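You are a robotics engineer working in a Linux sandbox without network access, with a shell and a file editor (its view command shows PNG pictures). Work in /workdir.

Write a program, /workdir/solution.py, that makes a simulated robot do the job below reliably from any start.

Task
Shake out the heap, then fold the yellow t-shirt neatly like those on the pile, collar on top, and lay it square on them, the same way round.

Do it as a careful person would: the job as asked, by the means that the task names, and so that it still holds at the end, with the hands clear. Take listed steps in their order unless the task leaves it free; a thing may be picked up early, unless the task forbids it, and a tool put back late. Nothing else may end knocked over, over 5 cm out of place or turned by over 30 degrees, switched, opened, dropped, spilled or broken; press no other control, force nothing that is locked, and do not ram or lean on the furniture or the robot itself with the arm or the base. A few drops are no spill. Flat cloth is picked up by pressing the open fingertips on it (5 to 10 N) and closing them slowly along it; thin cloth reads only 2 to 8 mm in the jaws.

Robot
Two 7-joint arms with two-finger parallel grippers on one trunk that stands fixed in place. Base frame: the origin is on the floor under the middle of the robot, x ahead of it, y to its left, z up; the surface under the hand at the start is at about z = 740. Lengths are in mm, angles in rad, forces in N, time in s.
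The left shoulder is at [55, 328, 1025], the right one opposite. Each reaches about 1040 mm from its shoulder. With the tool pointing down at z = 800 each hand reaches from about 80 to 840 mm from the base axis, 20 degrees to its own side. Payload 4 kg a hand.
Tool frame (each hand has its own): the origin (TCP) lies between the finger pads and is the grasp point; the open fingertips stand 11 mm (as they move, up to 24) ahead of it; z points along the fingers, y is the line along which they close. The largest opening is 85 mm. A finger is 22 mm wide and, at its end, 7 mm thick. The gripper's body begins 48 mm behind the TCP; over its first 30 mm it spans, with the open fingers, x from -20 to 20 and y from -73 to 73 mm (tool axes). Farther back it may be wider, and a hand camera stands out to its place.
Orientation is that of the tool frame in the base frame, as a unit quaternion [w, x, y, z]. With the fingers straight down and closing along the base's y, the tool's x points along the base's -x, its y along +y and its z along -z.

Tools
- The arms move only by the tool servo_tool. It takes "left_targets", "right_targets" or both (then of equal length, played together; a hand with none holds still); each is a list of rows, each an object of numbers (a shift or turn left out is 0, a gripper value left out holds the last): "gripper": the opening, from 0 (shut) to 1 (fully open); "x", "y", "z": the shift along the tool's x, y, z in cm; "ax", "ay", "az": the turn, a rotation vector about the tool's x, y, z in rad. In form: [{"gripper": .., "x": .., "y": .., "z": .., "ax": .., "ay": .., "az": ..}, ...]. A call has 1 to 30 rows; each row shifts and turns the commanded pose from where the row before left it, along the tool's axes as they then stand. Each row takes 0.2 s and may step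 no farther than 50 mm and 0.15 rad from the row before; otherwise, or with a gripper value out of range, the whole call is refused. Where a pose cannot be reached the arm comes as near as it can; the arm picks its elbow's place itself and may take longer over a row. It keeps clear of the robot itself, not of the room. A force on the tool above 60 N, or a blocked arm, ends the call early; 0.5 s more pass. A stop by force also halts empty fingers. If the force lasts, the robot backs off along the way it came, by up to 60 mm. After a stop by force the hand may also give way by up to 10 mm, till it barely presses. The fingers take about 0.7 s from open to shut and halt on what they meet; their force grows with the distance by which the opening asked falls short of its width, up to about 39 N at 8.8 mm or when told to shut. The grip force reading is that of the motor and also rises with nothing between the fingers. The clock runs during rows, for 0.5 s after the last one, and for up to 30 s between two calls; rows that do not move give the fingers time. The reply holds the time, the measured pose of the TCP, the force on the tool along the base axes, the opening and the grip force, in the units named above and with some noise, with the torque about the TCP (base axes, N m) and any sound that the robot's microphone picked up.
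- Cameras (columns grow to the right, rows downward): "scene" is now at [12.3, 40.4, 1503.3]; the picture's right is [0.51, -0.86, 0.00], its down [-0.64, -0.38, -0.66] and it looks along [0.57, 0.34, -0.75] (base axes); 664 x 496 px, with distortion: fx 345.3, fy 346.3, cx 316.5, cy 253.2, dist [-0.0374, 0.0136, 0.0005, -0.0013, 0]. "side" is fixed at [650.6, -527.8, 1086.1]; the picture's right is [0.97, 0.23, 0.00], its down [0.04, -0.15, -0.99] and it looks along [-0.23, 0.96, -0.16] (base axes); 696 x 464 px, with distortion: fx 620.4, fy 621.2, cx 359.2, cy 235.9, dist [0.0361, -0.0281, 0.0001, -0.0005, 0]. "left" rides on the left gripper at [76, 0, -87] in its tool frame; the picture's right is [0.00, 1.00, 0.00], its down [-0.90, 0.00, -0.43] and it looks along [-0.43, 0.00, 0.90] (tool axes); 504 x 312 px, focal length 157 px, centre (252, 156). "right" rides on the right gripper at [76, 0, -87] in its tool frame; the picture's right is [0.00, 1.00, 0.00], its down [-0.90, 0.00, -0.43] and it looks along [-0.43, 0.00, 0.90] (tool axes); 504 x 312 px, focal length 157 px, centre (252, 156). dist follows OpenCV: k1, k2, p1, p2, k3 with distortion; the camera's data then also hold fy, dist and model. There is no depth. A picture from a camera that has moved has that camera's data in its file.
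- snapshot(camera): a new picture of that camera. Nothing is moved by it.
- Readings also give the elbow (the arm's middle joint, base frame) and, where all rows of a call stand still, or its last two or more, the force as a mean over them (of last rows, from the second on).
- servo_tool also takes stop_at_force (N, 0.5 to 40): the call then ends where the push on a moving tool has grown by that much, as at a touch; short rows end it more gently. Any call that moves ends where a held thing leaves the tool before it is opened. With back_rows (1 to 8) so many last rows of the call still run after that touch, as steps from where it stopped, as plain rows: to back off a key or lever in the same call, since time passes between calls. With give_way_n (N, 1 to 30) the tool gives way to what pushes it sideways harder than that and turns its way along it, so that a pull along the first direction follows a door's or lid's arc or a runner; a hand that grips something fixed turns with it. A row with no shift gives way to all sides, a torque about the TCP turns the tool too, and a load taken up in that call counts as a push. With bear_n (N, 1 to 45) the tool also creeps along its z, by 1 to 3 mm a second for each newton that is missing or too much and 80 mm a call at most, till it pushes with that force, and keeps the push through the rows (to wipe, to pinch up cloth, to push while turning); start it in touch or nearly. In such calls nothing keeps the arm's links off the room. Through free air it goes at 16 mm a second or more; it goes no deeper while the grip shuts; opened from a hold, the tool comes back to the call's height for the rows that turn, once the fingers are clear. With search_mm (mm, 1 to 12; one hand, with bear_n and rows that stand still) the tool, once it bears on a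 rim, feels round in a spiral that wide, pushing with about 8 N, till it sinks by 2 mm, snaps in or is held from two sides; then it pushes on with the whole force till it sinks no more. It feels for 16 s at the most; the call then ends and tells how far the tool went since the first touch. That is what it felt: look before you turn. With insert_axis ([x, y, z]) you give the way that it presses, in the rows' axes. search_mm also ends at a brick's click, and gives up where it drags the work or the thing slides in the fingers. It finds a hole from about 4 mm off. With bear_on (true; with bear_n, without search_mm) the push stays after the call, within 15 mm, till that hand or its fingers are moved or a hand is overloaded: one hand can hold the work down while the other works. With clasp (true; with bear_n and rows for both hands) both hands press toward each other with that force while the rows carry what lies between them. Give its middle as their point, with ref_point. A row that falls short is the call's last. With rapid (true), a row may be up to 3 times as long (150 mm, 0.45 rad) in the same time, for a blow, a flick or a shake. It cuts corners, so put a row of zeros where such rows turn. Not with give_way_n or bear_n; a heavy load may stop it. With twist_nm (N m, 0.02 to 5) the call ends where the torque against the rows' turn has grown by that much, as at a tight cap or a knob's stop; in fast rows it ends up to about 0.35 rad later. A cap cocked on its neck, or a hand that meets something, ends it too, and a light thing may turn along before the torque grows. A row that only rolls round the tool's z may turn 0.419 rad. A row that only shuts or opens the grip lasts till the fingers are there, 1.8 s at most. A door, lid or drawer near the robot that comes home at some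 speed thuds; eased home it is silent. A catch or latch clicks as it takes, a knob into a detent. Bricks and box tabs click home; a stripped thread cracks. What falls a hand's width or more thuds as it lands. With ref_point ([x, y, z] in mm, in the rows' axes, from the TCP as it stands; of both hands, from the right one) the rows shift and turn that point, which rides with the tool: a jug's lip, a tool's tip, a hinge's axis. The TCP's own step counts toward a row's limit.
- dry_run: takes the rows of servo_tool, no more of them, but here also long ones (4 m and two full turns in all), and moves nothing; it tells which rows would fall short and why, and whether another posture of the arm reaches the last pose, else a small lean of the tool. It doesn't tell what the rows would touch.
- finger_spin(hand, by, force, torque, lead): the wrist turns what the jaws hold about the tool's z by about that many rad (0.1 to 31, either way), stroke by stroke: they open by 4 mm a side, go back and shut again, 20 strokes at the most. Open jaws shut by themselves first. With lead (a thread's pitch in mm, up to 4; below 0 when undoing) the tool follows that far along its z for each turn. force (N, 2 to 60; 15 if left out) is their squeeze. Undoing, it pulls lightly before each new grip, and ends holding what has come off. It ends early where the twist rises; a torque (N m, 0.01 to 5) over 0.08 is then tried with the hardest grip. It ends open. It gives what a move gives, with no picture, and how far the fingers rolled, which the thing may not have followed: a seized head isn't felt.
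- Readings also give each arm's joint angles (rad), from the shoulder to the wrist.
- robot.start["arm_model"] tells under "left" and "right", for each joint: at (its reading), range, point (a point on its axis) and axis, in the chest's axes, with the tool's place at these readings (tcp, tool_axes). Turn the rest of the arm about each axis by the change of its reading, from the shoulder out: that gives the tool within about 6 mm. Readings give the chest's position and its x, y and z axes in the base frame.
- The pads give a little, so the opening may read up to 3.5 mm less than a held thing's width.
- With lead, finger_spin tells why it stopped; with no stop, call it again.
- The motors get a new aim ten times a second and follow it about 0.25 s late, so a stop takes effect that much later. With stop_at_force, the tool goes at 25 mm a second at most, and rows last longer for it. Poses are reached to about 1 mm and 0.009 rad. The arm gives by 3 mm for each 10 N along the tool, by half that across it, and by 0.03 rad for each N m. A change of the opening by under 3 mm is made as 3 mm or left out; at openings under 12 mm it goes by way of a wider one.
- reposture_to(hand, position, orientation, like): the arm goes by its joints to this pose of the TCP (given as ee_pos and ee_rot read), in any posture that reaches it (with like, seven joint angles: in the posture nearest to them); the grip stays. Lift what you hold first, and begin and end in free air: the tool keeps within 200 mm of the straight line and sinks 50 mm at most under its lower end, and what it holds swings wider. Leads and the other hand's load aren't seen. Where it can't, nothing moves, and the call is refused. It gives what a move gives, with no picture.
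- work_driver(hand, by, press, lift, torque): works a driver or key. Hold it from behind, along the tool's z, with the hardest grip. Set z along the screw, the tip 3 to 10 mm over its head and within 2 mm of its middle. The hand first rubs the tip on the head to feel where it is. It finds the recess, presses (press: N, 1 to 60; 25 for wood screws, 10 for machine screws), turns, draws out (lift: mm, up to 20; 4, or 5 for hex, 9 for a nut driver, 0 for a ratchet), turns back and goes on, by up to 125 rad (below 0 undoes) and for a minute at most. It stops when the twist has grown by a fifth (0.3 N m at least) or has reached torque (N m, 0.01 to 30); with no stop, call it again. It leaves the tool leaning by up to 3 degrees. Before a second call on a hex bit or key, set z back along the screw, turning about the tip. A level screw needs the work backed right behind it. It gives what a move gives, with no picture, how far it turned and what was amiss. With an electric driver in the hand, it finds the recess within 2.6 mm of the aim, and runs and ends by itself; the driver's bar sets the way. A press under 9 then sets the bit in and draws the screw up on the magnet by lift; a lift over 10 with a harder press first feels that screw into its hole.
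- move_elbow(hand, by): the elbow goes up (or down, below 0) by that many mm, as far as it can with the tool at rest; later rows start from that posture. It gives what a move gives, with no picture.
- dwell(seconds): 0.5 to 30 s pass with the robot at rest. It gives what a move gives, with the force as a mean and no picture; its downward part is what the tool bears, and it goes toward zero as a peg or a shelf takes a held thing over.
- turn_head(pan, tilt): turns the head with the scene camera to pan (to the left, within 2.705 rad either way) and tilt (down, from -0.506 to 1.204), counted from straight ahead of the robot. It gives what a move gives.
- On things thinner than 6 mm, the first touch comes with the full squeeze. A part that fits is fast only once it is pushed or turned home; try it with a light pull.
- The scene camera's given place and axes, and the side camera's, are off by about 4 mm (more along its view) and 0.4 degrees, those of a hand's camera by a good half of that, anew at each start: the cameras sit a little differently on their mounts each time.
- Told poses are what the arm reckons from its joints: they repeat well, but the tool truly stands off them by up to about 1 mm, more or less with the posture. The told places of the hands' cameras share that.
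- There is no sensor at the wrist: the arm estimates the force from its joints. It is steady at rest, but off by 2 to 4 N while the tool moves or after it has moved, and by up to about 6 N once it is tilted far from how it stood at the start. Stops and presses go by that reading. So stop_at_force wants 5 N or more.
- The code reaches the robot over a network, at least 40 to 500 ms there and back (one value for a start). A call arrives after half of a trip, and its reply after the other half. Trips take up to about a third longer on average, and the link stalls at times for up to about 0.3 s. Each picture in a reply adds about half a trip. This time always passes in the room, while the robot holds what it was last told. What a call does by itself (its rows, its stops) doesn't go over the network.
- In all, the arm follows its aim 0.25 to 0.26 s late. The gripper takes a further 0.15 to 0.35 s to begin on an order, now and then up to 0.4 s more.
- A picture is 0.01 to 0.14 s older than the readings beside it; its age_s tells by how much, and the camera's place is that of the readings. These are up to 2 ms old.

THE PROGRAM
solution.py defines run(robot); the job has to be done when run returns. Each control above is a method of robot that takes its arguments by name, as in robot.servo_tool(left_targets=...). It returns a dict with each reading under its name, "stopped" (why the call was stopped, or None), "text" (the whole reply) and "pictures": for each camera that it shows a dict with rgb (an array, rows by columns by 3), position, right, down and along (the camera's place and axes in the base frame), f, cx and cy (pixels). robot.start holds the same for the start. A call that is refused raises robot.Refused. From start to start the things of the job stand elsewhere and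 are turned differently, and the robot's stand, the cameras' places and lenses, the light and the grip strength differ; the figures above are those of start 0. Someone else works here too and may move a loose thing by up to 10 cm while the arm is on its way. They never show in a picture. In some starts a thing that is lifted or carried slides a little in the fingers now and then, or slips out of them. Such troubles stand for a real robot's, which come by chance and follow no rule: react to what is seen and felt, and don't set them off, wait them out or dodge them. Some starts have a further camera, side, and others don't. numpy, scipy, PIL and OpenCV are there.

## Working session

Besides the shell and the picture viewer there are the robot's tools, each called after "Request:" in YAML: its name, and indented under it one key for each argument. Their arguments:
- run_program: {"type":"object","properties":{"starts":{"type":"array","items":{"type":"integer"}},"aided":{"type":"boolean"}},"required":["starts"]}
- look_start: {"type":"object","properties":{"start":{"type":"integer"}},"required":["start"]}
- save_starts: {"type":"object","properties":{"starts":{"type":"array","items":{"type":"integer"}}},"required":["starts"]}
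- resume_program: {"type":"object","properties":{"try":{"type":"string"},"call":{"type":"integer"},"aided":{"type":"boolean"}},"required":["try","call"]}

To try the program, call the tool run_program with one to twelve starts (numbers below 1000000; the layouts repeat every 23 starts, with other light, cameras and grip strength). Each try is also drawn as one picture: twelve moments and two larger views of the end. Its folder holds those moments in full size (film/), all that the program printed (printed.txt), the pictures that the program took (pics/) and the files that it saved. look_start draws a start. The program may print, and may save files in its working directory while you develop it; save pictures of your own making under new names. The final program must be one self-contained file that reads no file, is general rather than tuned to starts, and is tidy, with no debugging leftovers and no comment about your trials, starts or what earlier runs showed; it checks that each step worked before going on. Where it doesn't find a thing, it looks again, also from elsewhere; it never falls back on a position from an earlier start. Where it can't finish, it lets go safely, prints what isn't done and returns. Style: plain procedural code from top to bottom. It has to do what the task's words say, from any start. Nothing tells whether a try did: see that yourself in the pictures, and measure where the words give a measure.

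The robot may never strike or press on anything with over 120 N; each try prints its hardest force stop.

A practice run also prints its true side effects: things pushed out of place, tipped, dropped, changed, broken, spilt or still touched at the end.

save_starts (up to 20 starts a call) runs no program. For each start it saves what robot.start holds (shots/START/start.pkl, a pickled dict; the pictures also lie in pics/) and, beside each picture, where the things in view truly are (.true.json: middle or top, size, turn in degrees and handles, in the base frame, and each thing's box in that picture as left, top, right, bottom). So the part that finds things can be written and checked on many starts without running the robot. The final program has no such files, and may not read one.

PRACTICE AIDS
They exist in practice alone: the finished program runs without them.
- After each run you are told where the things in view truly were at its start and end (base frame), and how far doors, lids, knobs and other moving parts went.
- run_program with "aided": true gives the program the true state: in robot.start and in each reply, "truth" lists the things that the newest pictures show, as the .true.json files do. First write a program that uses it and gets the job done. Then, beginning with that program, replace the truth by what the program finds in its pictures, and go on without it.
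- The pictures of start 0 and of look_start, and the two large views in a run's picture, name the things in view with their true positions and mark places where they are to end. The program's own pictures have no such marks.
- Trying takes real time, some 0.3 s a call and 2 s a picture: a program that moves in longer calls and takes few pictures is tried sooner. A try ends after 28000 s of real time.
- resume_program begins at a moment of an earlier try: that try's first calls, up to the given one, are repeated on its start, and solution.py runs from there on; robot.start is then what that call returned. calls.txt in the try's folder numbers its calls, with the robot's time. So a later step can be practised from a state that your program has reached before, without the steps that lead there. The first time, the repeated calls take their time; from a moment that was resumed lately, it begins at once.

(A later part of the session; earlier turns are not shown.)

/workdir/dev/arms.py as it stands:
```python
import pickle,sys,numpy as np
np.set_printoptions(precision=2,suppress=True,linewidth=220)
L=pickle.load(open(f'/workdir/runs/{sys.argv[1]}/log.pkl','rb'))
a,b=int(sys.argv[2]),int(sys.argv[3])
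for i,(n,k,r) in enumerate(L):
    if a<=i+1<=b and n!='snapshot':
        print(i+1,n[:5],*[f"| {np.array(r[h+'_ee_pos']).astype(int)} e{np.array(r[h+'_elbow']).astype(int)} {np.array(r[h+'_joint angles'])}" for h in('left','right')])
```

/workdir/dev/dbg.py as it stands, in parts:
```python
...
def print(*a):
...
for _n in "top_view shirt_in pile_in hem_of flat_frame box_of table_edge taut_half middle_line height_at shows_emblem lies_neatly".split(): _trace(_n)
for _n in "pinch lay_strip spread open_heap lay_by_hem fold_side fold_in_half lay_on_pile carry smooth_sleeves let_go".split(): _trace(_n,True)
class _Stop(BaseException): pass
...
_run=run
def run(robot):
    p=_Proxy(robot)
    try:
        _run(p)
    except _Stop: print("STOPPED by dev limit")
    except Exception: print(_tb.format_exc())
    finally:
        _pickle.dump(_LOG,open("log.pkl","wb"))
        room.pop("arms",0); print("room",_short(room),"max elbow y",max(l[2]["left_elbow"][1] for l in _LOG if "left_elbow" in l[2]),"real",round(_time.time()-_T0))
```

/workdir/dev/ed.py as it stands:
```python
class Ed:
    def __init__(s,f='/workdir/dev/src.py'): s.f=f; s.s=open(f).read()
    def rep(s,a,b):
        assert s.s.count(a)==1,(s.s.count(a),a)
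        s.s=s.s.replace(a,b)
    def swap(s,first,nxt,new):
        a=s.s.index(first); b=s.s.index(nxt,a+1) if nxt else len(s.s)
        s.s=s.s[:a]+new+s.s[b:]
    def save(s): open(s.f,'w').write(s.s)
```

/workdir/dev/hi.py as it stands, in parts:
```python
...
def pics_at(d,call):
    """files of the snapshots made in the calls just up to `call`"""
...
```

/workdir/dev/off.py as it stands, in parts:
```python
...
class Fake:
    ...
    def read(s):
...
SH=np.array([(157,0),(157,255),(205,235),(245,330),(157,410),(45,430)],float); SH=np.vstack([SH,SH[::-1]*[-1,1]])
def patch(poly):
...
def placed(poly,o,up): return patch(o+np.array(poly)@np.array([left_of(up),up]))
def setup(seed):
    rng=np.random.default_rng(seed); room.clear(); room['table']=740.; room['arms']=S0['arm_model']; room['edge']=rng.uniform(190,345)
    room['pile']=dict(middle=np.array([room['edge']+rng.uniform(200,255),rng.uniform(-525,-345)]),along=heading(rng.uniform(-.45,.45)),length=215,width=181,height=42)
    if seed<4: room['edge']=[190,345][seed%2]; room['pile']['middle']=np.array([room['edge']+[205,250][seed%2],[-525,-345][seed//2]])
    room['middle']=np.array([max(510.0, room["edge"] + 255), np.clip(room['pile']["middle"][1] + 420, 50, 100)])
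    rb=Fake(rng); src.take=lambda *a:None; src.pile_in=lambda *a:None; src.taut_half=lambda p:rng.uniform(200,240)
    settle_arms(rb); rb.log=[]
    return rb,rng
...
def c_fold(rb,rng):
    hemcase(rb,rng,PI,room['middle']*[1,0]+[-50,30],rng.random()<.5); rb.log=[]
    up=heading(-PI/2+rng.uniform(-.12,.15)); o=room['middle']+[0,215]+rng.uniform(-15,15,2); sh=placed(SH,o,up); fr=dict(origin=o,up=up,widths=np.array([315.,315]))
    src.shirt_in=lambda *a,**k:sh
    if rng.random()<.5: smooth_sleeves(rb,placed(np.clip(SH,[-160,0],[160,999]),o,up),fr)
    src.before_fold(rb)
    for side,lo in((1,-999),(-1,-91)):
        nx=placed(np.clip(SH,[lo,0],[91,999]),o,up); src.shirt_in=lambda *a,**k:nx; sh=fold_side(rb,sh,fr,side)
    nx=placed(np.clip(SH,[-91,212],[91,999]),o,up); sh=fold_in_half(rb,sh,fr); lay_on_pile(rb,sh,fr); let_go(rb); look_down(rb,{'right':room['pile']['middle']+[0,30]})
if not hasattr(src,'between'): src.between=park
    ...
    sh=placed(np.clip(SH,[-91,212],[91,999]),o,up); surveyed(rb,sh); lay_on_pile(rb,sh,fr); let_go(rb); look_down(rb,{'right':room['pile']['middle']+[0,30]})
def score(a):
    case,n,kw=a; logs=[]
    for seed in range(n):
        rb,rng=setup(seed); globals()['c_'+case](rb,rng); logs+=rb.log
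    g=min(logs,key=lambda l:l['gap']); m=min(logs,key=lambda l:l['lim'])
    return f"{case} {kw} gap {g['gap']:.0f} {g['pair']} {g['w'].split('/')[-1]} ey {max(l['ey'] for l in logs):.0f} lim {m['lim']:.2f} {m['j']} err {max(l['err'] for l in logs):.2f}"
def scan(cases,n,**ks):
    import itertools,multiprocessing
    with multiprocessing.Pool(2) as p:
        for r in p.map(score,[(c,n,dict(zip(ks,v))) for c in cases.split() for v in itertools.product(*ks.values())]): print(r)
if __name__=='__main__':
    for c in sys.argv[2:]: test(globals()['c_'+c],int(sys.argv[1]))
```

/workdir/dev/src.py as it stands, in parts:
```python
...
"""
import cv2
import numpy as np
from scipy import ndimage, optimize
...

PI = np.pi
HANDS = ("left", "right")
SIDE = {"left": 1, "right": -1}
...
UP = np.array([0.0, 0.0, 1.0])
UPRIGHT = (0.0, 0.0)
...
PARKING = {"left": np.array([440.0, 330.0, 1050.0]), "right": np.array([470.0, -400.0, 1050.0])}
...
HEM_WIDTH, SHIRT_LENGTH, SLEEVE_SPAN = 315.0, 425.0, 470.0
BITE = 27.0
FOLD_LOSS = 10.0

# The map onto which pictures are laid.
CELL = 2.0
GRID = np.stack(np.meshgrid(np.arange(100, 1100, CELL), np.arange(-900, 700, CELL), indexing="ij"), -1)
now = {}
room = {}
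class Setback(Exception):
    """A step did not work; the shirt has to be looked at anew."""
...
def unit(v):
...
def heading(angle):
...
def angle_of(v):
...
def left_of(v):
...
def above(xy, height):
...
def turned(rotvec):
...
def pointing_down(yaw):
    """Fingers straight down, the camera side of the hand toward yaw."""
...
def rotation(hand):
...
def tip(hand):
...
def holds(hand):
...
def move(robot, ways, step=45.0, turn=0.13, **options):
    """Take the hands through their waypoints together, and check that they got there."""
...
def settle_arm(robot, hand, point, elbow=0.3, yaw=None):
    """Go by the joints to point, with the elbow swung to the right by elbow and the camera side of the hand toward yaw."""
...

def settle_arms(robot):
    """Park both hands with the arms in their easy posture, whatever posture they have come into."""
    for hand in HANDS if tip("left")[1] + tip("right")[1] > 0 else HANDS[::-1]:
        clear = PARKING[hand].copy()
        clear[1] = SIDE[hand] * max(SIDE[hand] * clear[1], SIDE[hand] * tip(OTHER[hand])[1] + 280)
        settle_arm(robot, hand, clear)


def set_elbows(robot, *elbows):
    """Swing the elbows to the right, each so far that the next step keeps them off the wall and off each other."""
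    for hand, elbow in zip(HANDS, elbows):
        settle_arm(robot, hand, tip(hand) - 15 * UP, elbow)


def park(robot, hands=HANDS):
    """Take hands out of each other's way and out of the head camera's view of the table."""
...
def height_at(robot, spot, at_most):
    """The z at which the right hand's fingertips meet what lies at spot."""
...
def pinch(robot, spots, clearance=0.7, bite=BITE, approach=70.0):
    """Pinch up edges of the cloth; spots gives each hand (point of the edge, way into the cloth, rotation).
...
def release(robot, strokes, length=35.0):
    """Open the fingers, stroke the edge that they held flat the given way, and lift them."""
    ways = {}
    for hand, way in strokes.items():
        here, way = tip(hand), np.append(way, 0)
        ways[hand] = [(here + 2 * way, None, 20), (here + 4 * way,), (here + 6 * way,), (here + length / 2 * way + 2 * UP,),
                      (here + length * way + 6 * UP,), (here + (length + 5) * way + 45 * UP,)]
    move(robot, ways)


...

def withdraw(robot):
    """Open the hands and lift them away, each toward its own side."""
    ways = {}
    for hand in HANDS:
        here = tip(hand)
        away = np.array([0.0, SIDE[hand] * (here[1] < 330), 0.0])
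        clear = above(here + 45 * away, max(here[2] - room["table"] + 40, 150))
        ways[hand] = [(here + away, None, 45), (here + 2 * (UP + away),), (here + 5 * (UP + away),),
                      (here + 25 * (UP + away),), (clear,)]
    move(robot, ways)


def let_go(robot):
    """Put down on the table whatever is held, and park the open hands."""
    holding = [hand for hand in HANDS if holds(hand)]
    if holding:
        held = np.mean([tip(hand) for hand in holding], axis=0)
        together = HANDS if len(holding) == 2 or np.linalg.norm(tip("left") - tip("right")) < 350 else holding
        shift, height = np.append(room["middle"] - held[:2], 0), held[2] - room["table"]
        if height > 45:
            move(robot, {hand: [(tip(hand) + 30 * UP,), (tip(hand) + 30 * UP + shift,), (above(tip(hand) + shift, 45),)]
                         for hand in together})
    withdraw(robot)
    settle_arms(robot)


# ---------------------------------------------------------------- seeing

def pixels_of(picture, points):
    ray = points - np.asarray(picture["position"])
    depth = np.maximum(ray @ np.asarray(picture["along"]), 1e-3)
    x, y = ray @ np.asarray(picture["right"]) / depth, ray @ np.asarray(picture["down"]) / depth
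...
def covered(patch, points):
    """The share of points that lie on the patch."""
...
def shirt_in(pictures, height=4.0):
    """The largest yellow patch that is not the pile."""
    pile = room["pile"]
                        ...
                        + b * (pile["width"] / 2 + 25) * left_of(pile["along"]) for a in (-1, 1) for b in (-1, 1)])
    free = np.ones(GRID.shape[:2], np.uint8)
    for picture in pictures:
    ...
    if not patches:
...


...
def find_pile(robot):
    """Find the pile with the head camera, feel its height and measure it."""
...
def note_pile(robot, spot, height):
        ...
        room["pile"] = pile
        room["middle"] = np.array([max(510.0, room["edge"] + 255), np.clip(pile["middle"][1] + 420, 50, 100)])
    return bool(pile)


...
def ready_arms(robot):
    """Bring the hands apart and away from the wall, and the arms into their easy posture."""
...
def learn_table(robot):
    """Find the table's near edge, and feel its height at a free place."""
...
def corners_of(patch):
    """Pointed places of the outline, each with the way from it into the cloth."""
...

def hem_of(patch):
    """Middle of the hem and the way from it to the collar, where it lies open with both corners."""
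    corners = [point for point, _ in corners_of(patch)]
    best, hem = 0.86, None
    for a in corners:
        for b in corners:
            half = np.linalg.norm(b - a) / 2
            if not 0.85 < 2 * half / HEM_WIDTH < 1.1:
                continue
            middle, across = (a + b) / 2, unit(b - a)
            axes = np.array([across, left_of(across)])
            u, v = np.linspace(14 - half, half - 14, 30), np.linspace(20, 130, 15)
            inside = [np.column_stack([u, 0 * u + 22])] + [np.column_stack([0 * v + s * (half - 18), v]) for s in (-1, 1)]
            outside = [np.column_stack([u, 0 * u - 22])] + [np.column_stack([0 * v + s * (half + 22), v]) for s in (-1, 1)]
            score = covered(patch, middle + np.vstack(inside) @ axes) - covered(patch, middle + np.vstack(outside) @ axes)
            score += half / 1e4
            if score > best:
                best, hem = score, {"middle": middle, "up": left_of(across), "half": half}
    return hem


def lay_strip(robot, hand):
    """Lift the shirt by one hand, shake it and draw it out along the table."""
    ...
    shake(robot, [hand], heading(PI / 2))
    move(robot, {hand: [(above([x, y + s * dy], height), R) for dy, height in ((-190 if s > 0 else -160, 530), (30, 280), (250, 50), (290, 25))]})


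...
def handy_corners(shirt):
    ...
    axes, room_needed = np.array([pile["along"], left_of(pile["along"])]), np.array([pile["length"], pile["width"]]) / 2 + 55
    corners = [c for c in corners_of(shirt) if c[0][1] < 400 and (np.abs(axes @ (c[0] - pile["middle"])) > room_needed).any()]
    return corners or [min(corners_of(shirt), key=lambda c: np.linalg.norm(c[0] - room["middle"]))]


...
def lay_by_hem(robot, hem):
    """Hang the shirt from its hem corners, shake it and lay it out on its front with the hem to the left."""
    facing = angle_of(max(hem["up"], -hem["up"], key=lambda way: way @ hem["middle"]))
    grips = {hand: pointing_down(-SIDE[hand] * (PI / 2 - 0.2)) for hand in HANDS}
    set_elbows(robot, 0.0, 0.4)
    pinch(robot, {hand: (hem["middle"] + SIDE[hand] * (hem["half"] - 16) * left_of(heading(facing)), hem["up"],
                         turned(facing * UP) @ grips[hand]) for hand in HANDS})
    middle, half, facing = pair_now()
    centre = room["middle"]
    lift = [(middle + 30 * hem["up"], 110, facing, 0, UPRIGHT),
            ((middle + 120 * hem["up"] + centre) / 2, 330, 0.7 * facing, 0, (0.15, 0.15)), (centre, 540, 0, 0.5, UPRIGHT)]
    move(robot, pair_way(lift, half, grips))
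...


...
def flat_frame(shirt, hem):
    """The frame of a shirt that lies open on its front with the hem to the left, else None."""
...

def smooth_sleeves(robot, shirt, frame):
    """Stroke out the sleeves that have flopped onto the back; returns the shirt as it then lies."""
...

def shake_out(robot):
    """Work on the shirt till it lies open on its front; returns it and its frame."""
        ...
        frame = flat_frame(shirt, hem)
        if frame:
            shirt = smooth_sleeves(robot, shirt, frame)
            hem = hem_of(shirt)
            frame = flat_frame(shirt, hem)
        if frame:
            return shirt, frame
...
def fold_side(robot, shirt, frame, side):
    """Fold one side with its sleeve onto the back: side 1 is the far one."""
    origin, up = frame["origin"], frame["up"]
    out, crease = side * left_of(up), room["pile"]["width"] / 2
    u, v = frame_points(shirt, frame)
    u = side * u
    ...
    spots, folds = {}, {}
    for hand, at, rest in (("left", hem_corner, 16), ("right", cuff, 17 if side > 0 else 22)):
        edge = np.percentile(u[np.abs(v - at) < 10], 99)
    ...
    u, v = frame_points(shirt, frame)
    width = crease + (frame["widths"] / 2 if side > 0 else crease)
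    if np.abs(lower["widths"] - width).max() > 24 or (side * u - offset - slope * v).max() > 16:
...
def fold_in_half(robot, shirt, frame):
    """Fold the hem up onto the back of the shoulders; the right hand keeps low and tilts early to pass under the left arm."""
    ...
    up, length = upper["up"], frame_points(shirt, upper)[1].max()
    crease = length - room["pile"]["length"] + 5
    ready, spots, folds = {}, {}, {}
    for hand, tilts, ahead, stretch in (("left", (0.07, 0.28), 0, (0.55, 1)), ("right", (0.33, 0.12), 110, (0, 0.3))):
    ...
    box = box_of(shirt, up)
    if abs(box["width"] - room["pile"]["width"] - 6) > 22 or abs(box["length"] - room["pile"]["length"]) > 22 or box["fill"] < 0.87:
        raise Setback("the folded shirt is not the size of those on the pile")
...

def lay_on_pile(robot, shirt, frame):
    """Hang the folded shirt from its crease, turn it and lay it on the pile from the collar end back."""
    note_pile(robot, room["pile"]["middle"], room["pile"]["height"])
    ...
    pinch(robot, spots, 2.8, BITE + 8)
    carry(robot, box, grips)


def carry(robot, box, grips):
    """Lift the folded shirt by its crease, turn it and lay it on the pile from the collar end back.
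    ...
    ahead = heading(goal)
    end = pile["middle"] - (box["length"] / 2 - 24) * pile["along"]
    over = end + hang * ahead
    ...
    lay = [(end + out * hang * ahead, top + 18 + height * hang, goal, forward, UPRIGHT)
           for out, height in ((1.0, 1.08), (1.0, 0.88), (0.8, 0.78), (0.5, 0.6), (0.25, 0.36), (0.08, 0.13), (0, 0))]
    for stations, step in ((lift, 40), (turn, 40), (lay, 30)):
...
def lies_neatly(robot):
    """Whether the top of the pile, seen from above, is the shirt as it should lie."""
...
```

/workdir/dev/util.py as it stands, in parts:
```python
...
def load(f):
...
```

View /workdir/dev/o2.png

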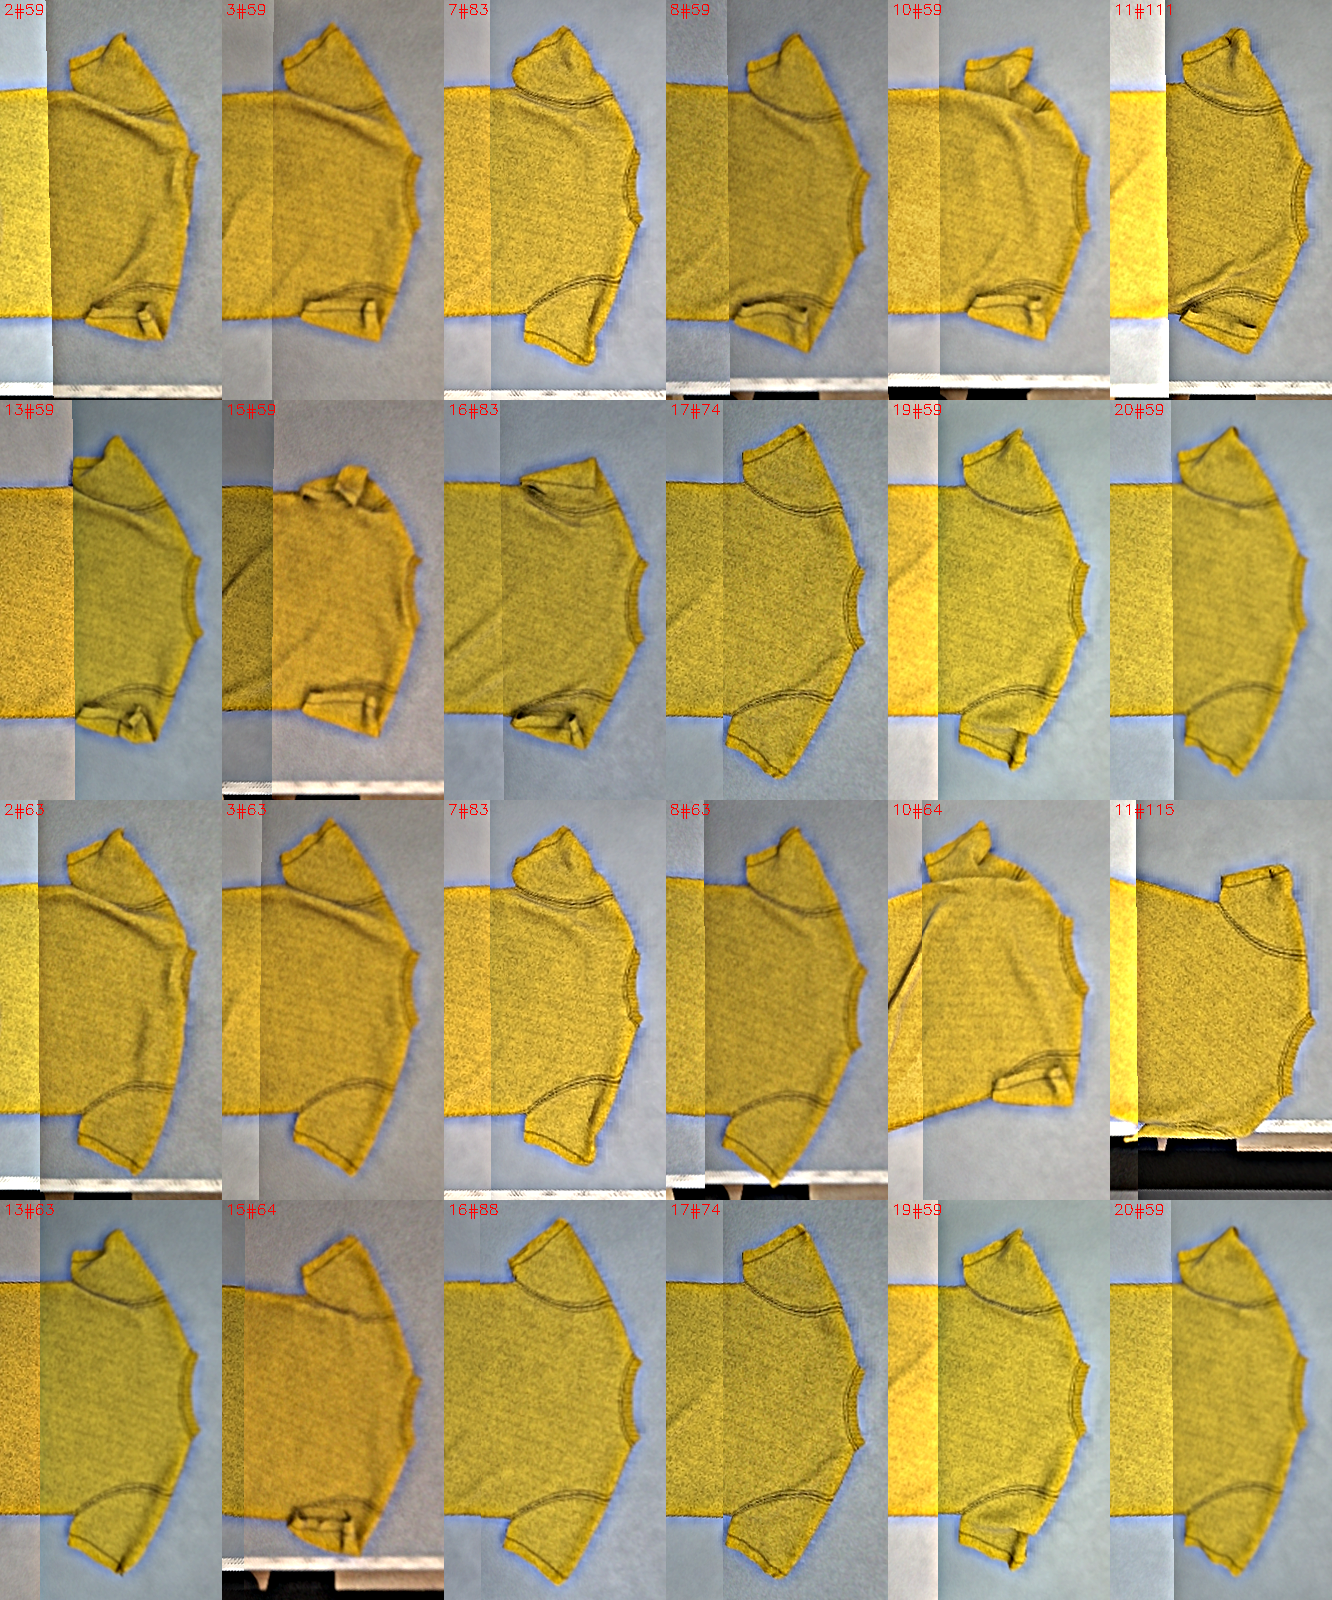

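```bash
cd /workdir/dev && cat > flap.py <<'E'
import glob,re,sys,numpy as np
for d in sorted(glob.glob(f'/workdir/runs/{sys.argv[1]}_*'),key=lambda s:int(s.split('start')[1])):
    t=open(d+'/dbg.txt').read()
    if 'lies_neatly' not in t: continue
    t=t[:t.index('lies_neatly')]; o=[]
    for k in ('] fold_in_half','] lay_on_pile',None):
        tr=eval(re.findall(r'truth (.*)',t[:t.rindex(k)] if k else t)[-1]); c=np.array(tr['own_corners'])
        o.append(f"{np.linalg.norm(c[0]-c[1]):.0f}/{np.linalg.norm(c[2]-c[3]):.0f} top{tr['top_z']}")
    print(d[-7:],o,re.findall(r"\{'left': \(.*",t)[-1])
E
python3 flap.py 021; grep -A8 "shows_emblem" ../runs/021_start11/dbg.txt | head -12 | cut -c1-200; python3 maps.py 021_start11 6:16 5;  python3 arms.py ../runs/021_start7 120 124 2>&1 | tail -5; ls ../runs/021_start{2,7,16}/film
```

```text
_start2 ['94/63 top774', '131/60 top786', '147/64 top818'] {'left': (7.6, 18.6), 'right': (7.6, 16.0)}
_start3 ['66/73 top769', '70/73 top778', '143/65 top822'] {'left': (6.5, 27.6), 'right': (6.5, 27.4)}
_start7 ['90/60 top779', '100/59 top783', '173/65 top821'] {'left': (5.9, 27.4), 'right': (6.9, 26.7)}
_start8 ['83/77 top769', '87/82 top775', '109/78 top818'] {'left': (7.8, 15.7), 'right': (7.0, 26.2)}
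start13 ['82/72 top773', '76/75 top790', '103/67 top818'] {'left': (7.3, 14.0), 'right': (6.6, 25.3)}
start15 ['71/56 top779', '121/56 top780', '137/38 top820'] {'left': (5.9, 31.3), 'right': (7.6, 39.1)}
start16 ['66/72 top767', '78/74 top783', '170/85 top824'] {'left': (7.1, 25.9), 'right': (6.8, 21.7)}
start17 ['77/88 top772', '77/88 top780', '130/76 top818'] {'left': (7.5, 16.9), 'right': (7.5, 18.5)}
start19 ['71/76 top774', '79/77 top774', '117/61 top818'] {'left': (7.2, 24.3), 'right': (7.6, 23.9)}
start20 ['69/77 top768', '63/77 top775', '119/72 top822'] {'left': (6.3, 22.6), 'right': (6.9, 16.7)}
     shows_emblem -> True
      truth {'own_corners': [[354, 262, 757], [653, 261, 752], [737, -45, 749], [358, -93, 759]], 'neck': [520, -153, 747], 'top_z': 766, 'lies_open': 0.93}
     shirt_in -> patch(area=139928,mid=[515.5  59.3])
     hem_of -> None
     flat_frame -> None
[138s 732r #59] open_heap [patch(area=139928,mid=[515.5  59.3]), 0]
[142s 735r #62] pinch [{right:[[324.3 -89.5], <30.1>, arr]}]
      {'right': (4.0, 11.9)}
[148s 759r #64] lay_strip [right]
--
     shows_emblem -> True
      truth {'own_corners': [[349, 287, 748], [656, 273, 752], [743, -55, 755], [330, -77, 753]], 'neck': [508, -142, 742], 'top_z': 763, 'lies_open': 0.95}
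120 servo | [465   8 777] e[ 166   41 1311] [ 1.24  0.81  0.62  1.86 -0.41  0.38 -0.58] | [607  22 774] e[ 416 -198 1204] [ 0.37  1.14 -0.53  0.95  0.53  1.17 -0.74]
121 servo | [ 474  -31 1023] e[ 133  238 1429] [ 0.95  0.28  0.36  1.77 -0.37  0.62 -0.23] | [ 613  -73 1026] e[ 355 -329 1325] [ 0.02  0.79 -0.73  0.93  0.28  1.43 -0.77]
122 servo | [ 504  -64 1043] e[ 184  247 1418] [ 0.63  0.36  0.08  1.6  -0.5   0.73  0.67] | [ 588 -188 1047] e[ 287 -363 1378] [-0.12  0.58 -0.58  1.15  0.18  1.38 -1.34]
123 servo | [ 360 -376  823] e[ 211   -9 1223] [ 1.17  1.07  0.12  0.86 -0.29  0.89  0.53] | [ 371 -520  824] e[ 195 -475 1395] [-0.79  0.5  -0.3   2.1   0.26  0.56 -1.2 ]
124 servo | [ 330 -378  901] e[ 186    5 1261] [ 1.21  0.97  0.14  0.82 -0.26  1.02  0.46] | [ 341 -522  903] e[ 128 -426 1428] [-0.91  0.29 -0.37  2.06  0.14  0.8  -1.04]
../runs/021_start16/film:
00_0s.png
01_31s.png
02_43s.png
03_68s.png
04_86s.png
05_111s.png
06_127s.png
07_160s.png
08_185s.png
09_219s.png
10_261s.png
11_324s.png

../runs/021_start2/film:
00_0s.png
01_27s.png
02_47s.png
03_60s.png
04_82s.png
05_104s.png
06_123s.png
07_146s.png
08_176s.png
09_209s.png
10_263s.png
11_305s.png

../runs/021_start7/film:
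00_0s.png
01_28s.png
02_50s.png
03_64s.png
04_92s.png
05_113s.png
06_143s.png
07_170s.png
08_201s.png
09_237s.png
10_298s.png
11_352s.png
```

View /workdir/dev/o.png

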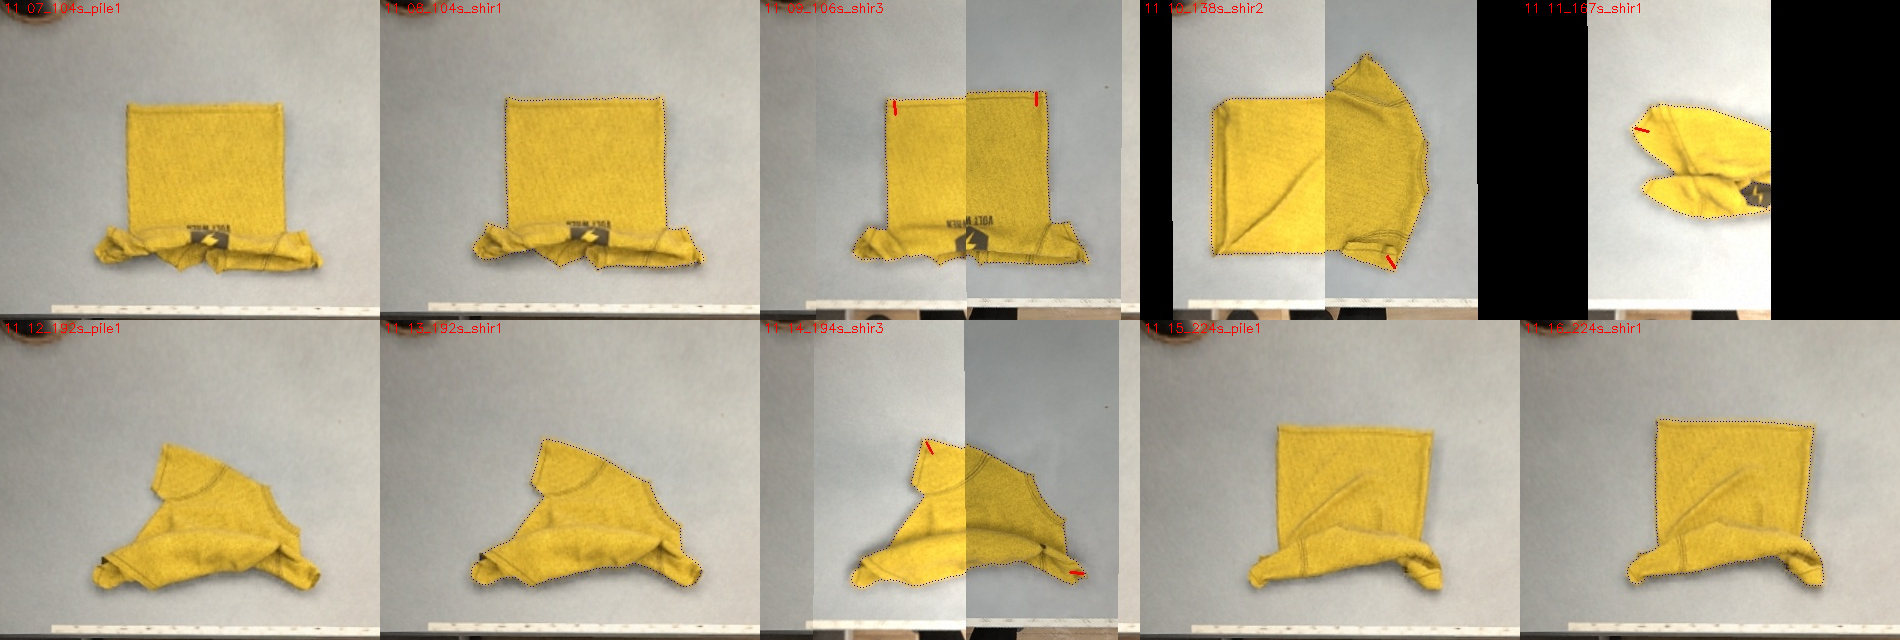

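```bash
cd /workdir/dev && python3 st2.py 021 smooth_sleeves all 16 130 240 4 1.15 190
```

```text
(no output)
```

View /workdir/dev/o.png

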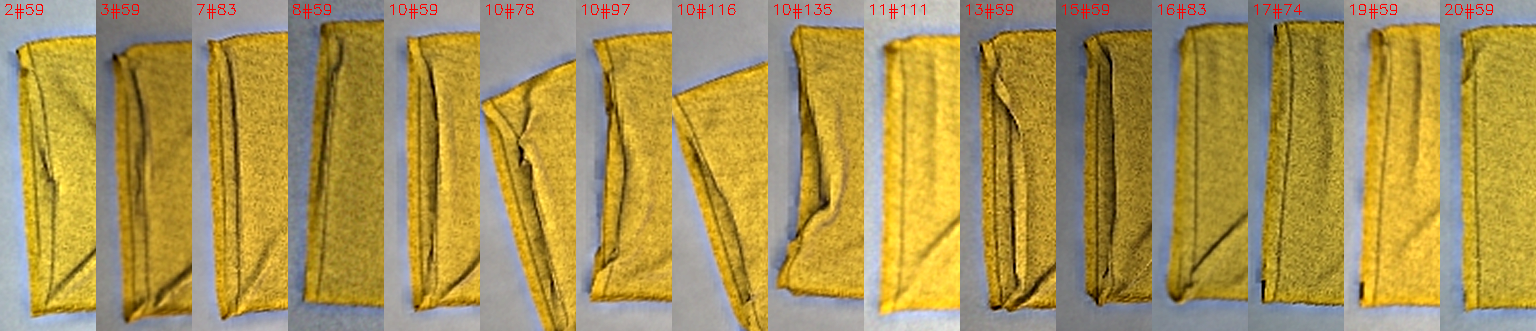

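```bash
cd /workdir/dev && python3 - <<'E'
from ed import Ed
e=Ed()
e.swap('def smooth_sleeves','def shake_out','')
e.rep('''        if frame:
            shirt = smooth_sleeves(robot, shirt, frame)
            hem = hem_of(shirt)
            frame = flat_frame(shirt, hem)
''','')
e.swap('def hem_of','def lay_strip','''def hem_of(patch):
    """Middle of the hem, its half width and the way from it to the collar, where it lies open with both corners."""
    best, hem = 0.86, None
    for (a, _), (b, _) in itertools.permutations(corners_of(patch), 2):
        span = np.linalg.norm(b - a)
        axes = np.array([unit(b - a), left_of(unit(b - a))])
        u, v = ((patch["cells"] - a) @ axes.T).T
        band = u[(v > 20) & (v < 50)]
        if span < 0.7 * HEM_WIDTH or not len(band) or not 0.85 < np.ptp(band) / HEM_WIDTH < 1.1:
            continue
        middle, half = a + (band.min() + band.max()) / 2 * axes[0], np.ptp(band) / 2
        u, v = np.linspace(14 - half, half - 14, 30), np.linspace(20, 130, 15)
        inside = [np.column_stack([u, 0 * u + 22])] + [np.column_stack([0 * v + s * (half - 18), v]) for s in (-1, 1)]
        outside = [np.column_stack([u, 0 * u - 12])] + [np.column_stack([0 * v + s * (half + 22), v]) for s in (-1, 1)]
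        score = covered(patch, middle + np.vstack(inside) @ axes) - covered(patch, middle + np.vstack(outside) @ axes)
        score += span / 2e4
        if score > best:
            best, hem = score, {"middle": middle, "up": axes[1], "half": half}
    return hem


''')
e.rep('import cv2\n','import itertools\n\nimport cv2\n')
e.rep('(hem["half"] - 16)','(hem["half"] - 19)')
e.rep('key=lambda way: way @ hem["middle"]))','key=lambda way: way @ (hem["middle"] * [1, -1])))')
e.rep('''    pinch(robot, {hand: (hem["middle"] + SIDE[hand] * (hem["half"] - 19) * left_of(heading(facing)), hem["up"],
                         turned(facing * UP) @ grips[hand]) for hand in HANDS})''','''    pinch(robot, {hand: (hem["middle"] + SIDE[hand] * (hem["half"] - 19) * left_of(heading(facing)), hem["up"],
                         turned(facing * UP) @ grips[hand]) for hand in HANDS}, approach=35)''')
e.rep('''    centre = room["middle"]
    lift = [(middle + 30 * hem["up"], 110, facing, 0, UPRIGHT),
            ((middle + 120 * hem["up"] + centre) / 2, 330, 0.7 * facing, 0, (0.15, 0.15)), (centre, 540, 0, 0.5, UPRIGHT)]''','''    centre, near_hand = room["middle"], [0.4 * max(SIDE[hand] * np.sin(facing), 0) for hand in HANDS]
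    lift = [(middle + 30 * hem["up"], 110, facing, 0, near_hand),
            ((middle + 120 * hem["up"] + centre) / 2, 330, 0.7 * facing, 0, near_hand), (centre, 540, 0, 0.5, UPRIGHT)]''')
e.rep('''        here, way = tip(hand), np.append(way, 0)
''','''        way = np.append(way, 0)
        here = tip(hand) + 17 * max(rotation(hand)[:, 2] @ way, 0) * UP
''')
e.swap('def settle_arms','def set_elbows','')
e.swap('def withdraw','# ---------------------------------------------------------------- seeing','''def withdraw(robot):
    """Open the hands and lift them away, each toward its own side."""
    ways = {}
    for hand in HANDS:
        here = tip(hand)
        space = np.clip(SIDE[hand] * (PARKING[hand][1] - here[1]), 0, 200)
        away, rise = np.array([0.0, SIDE[hand], 0.0]), max(room["table"] + 150 - here[2], 40)
        ways[hand] = [(here + min(gap, space) * away + gap * UP, None, 45) for gap in (0, 2, 5, 25)]
        ways[hand].append((here + space * away + rise * UP,))
    move(robot, ways)


def put_down(robot):
    """Lower what is held onto the middle of the table."""
    holding = [hand for hand in HANDS if holds(hand) and tip(hand)[2] > room["table"] + 45]
    if holding:
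        shift = np.append(room["middle"] - np.mean([tip(hand)[:2] for hand in holding], axis=0), 0)
        together = HANDS if np.linalg.norm(tip("left") - tip("right")) < 350 else holding
        move(robot, {hand: [(tip(hand) + shift,), (above(tip(hand) + shift, 45),)] for hand in together})


def let_go(robot):
    """Put down whatever is held and park the open hands; a part that fails does not hold up the rest."""
    for part, *arguments in [(put_down,), (withdraw,)] + [(settle_arm, hand, PARKING[hand]) for hand in HANDS]:
        try:
            part(robot, *arguments)
        except (Setback, robot.Refused) as trouble:
            print("While letting go:", trouble)


''')
e.rep('if c[0][1] < 400 and','if c[0][1] < 370 and')
e.rep('''((-190 if s > 0 else -160, 530), (30, 280), (250, 50), (290, 25))]})''','''((-175 - 15 * s, 530), (25, 280), (235, 50), (275, 25))]})''')
e.rep('np.clip(pile["middle"][1] + 420, 50, 100)','np.clip(pile["middle"][1] + 420, 50, 80)')
# taper
e.rep('''    out, crease = side * left_of(up), room["pile"]["width"] / 2
''','''    out, half = side * left_of(up), room["pile"]["width"] / 2
''')
e.rep('''    for hand, at, rest in (("left", hem_corner, 16), ("right", cuff, 17 if side > 0 else 22)):''','''    for hand, at, crease, rest in (("left", hem_corner, half - HEM_TAPER, 16), ("right", cuff, half + 1, 17 if side > 0 else 22)):''')
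e.rep('''    width = crease + (frame["widths"] / 2 if side > 0 else crease)''','''    creases = half - HEM_TAPER * np.array([1.0, 0.4])
    width = creases + (frame["widths"] / 2 if side > 0 else creases)''')
e.rep('''onto the back: side 1 is the far one."""''','''onto the back: side 1 is the far one.

    The hem is folded narrower than the shoulders, since it springs open a little when it is carried.
    """''')
e.rep('FOLD_LOSS = 10.0\n','FOLD_LOSS = 10.0\nHEM_TAPER = 14.0\n')
e.rep('room["pile"]["length"] + 5\n','room["pile"]["length"]\n')
e.rep('abs(box["length"] - room["pile"]["length"]) > 22','abs(box["length"] - room["pile"]["length"] - 6) > 22')
e.rep('(box["length"] / 2 - 24) * pile["along"]','(box["length"] / 2 - 30) * pile["along"]')
e.rep('((1.0, 1.08), (1.0, 0.88), (0.8, 0.78), (0.5, 0.6), (0.25, 0.36), (0.08, 0.13), (0, 0))','((1.15, 1.08), (1.12, 0.92), (0.85, 0.82), (0.5, 0.62), (0.25, 0.37), (0.08, 0.13), (0, 0))')
e.rep('''    free = np.ones(GRID.shape[:2], np.uint8)''','''    free = (GRID[..., 0] > room["edge"] - 30).astype(np.uint8)''')
e.swap('def run(',None,'''def take_off_pile(robot):
    """Pluck a shirt that lies badly off the pile, and lay it on the table."""
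    spot = room["pile"]["middle"]
    height = height_at(robot, spot, room["pile"]["height"] + 80) - room["table"]
    pinch(robot, {"right": (spot, heading(0), pointing_down(PI / 2))}, height + 2)
    move(robot, {"right": [(above(spot, 380),)]})
    lay_strip(robot, "right")
    let_go(robot)


def run(robot):
    now.update(robot.start)
    room.clear()
    room.update(table=740.0, arms=robot.start["arm_model"])
    over_pile = False
    for _ in range(ATTEMPTS):
        try:
            undone = "the shirt is not shaken out, folded or laid on the pile"
            if "pile" not in room:
                ready_arms(robot)
                learn_table(robot)
                find_pile(robot)
            if over_pile:
                over_pile = False
                take_off_pile(robot)
            shirt, frame = shake_out(robot)
            undone = "the shirt is not folded or laid on the pile"
            for side in (1, -1):
                shirt = fold_side(robot, shirt, frame, side)
            shirt = fold_in_half(robot, shirt, frame)
            undone = "the shirt does not lie neatly on the pile"
            box, grips = take_by_crease(robot, shirt, frame)
            over_pile = True
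            lay_on_pile(robot, box, grips)
            let_go(robot)
            neat = lies_neatly(robot)
            park(robot)
            if neat:
                print("Done: the shirt lies folded on the pile.")
                return
        except (Setback, robot.Refused) as trouble:
            print("Setback:", trouble)
            let_go(robot)
    print("Not done:", undone)
''')
e.rep('''def lay_on_pile(robot, shirt, frame):
    """Hang the folded shirt from its crease, turn it and lay it on the pile from the collar end back."""''','''def take_by_crease(robot, shirt, frame):
    """See where the pile is now, and pinch the folded shirt's crease; returns the shirt's box and the grips."""''')
e.rep('    carry(robot, box, grips)\n','    return box, grips\n')
e.rep('def carry(','def lay_on_pile(')
e.rep('PI = np.pi\n','ATTEMPTS = 6\nPI = np.pi\n')
e.save()
e=Ed('/workdir/dev/off.py')
e.s=e.s.replace("    if rng.random()<.5: smooth_sleeves(rb,placed(np.clip(SH,[-160,0],[160,999]),o,up),fr)\n","").replace("lay_on_pile(rb,sh,fr)","lay_on_pile(rb,*take_by_crease(rb,sh,fr))")
e.rep("settle_arms(rb); rb.log","[settle_arm(rb,h,PARKING[h]) for h in HANDS]; rb.log")
e.s=e.s.replace("[91,999]","[84,999]").replace("-91","-84")
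e.rep("def score","""def c_off(rb,rng):
    src.height_at=lambda *a:790; take_off_pile(rb)
def c_abort(rb,rng):
    n=[rng.integers(2,9)]; f=rb.servo_tool; case=[c_heap,c_hem,c_hemback,c_half,c_carry,c_sides][rng.integers(6)]
    def g(left_targets=None,right_targets=None,**o):
        n[0]-=1
        if n[0]: return f(left_targets,right_targets,**o)
        k=rng.integers(1,len(left_targets or right_targets)+1); f(left_targets and left_targets[:k],right_targets and right_targets[:k],**o)
        if rng.random()<.7: rb.op[HANDS[rng.integers(2)]]=30
        now.update(rb.read()); raise Setback()
    rb.servo_tool=g
    try: case(rb,rng)
    except Setback: pass
    rb.servo_tool=f; rb.log=[]; let_go(rb)
def score""")
e.save()
e=Ed('/workdir/dev/dbg.py'); e.rep(' carry smooth_sleeves ',' take_by_crease take_off_pile '); e.save()
E
cat > t8.py <<'E'
from hi import *
import src,src_021
np.set_printoptions(precision=0,suppress=True)
n=0
for d in sorted(glob.glob('/workdir/runs/021_*')+glob.glob('/workdir/runs/018_*')+glob.glob('/workdir/runs/013_*')):
    t=open(d+'/dbg.txt').read()
    m=re.findall(r'pile:\{middle:\[ *(\S+) +(\S+?) *\], along:<(\S+)>',t)[-1]; x,y,a=map(float,m)
    src.room.update(table=740.,edge=float(re.findall(r'edge:([\d.]+)',t)[-1]),pile=dict(middle=np.array([x,y]),along=src.heading(np.radians(a)),length=215,width=181,height=42))
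    fs=pics_at(d,999)
    for f,g in zip(fs,fs[1:]):
        if f.endswith('left.png') and g.endswith('right.png'):
            sh=src.shirt_in([dict(p,rgb=p['rgb'][:165].copy()) for p in (load(f),load(g))]); a,b=src_021.hem_of(sh),src.hem_of(sh); n+=1
            if (a is None)!=(b is None) or (a and (np.linalg.norm(a['middle']-b['middle'])>7 or a['up']@b['up']<.998 or abs(a['half']+3-b['half'])>8)): print(f[14:],sh['area'],a and (a['middle'],round(src.angle_of(a['up']),2),round(a['half'])),b and (b['middle'],round(src.angle_of(b['up']),2),round(b['half'])))
print(n)
E
export OMP_NUM_THREADS=1; (python3 t8.py > a.txt & (python3 off.py 12 hem hemleft hemany half carry off; python3 off.py 80 abort) > b.txt; wait); cat a.txt b.txt
```

```text
== c_hem right elbow y -375.0
== c_hemleft right elbow y -376.0
  gap 11.49 fore-fore lay_by_hem:692/pinch:291 n=2 seed7 L[724 235 797] R[473 282 801] q3 -0.3 0.1
  gap 26.16 fore-fore lay_by_hem:692/pinch:292 n=2 seed7 L[723 232 763] R[472 280 766] q3 -0.3 0.1
== c_hemany right elbow y -378.0
== c_half right elbow y -655.0
  gap 30.09 palm-palm fold_in_half:820/swing_over:770/release:307 n=5 seed10 L[ 683 -158  833] R[ 570 -180  830] q3 0.2 -1.1
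  gap 33.08 palm-palm fold_in_half:820/swing_over:769 n=2 seed10 L[ 682 -120  788] R[ 567 -140  785] q3 0.2 -1.0
== c_carry right elbow y -584.0
  gap 28.14 cam-palm take_by_crease:842/pinch:291 n=5 seed1 L[563  54 860] R[674  19 856] q3 0.6 -0.6
== c_off right elbow y -476.0
== c_abort right elbow y -688.0
  gap 30.73 wrist-wrist let_go:343/withdraw:327 n=1 seed13 L[ 594 -153  833] R[ 476 -148  830] q3 0.2 -1.0
  ey 574.93  let_go:343/withdraw:327 n=10 seed53 L[503 261 910] R[ 581 -244  913] q3 -1.2 -0.6
  ey 524.90  let_go:343/settle_arm:228 n=7 seed53 L[488 284 879] R[ 581 -244  913] q3 -1.0 -0.6
  ey 397.25  let_go:343/put_down:336 n=3 seed53 L[503  61 805] R[581 -44 808] q3 -0.8 -0.5
  lim -0.03 r7 let_go:343/withdraw:327 n=2 seed46 L[698 102 912] R[ 539 -413  909] q3 0.2 -1.3
  lim -0.03 r7 let_go:343/settle_arm:228 n=1 seed46 L[673 146 942] R[ 539 -413  909] q3 0.2 -1.3
  lim -0.00 l7 let_go:343/put_down:336 n=1 seed43 L[475 162 803] R[543  47 808] q3 -0.1 -0.4Traceback (most recent call last):
  File "/workdir/dev/t8.py", line 8, in <module>
    src.room.update(table=740.,edge=float(re.findall(r'edge:([\d.]+)',t)[-1]),pile=dict(middle=np.array([x,y]),along=src.heading(np.radians(a)),length=215,width=181,height=42))
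                                          ~~~~~~~~~~~~~~~~~~~~~~~~~~~~~~^^^^
IndexError: list index out of range
```

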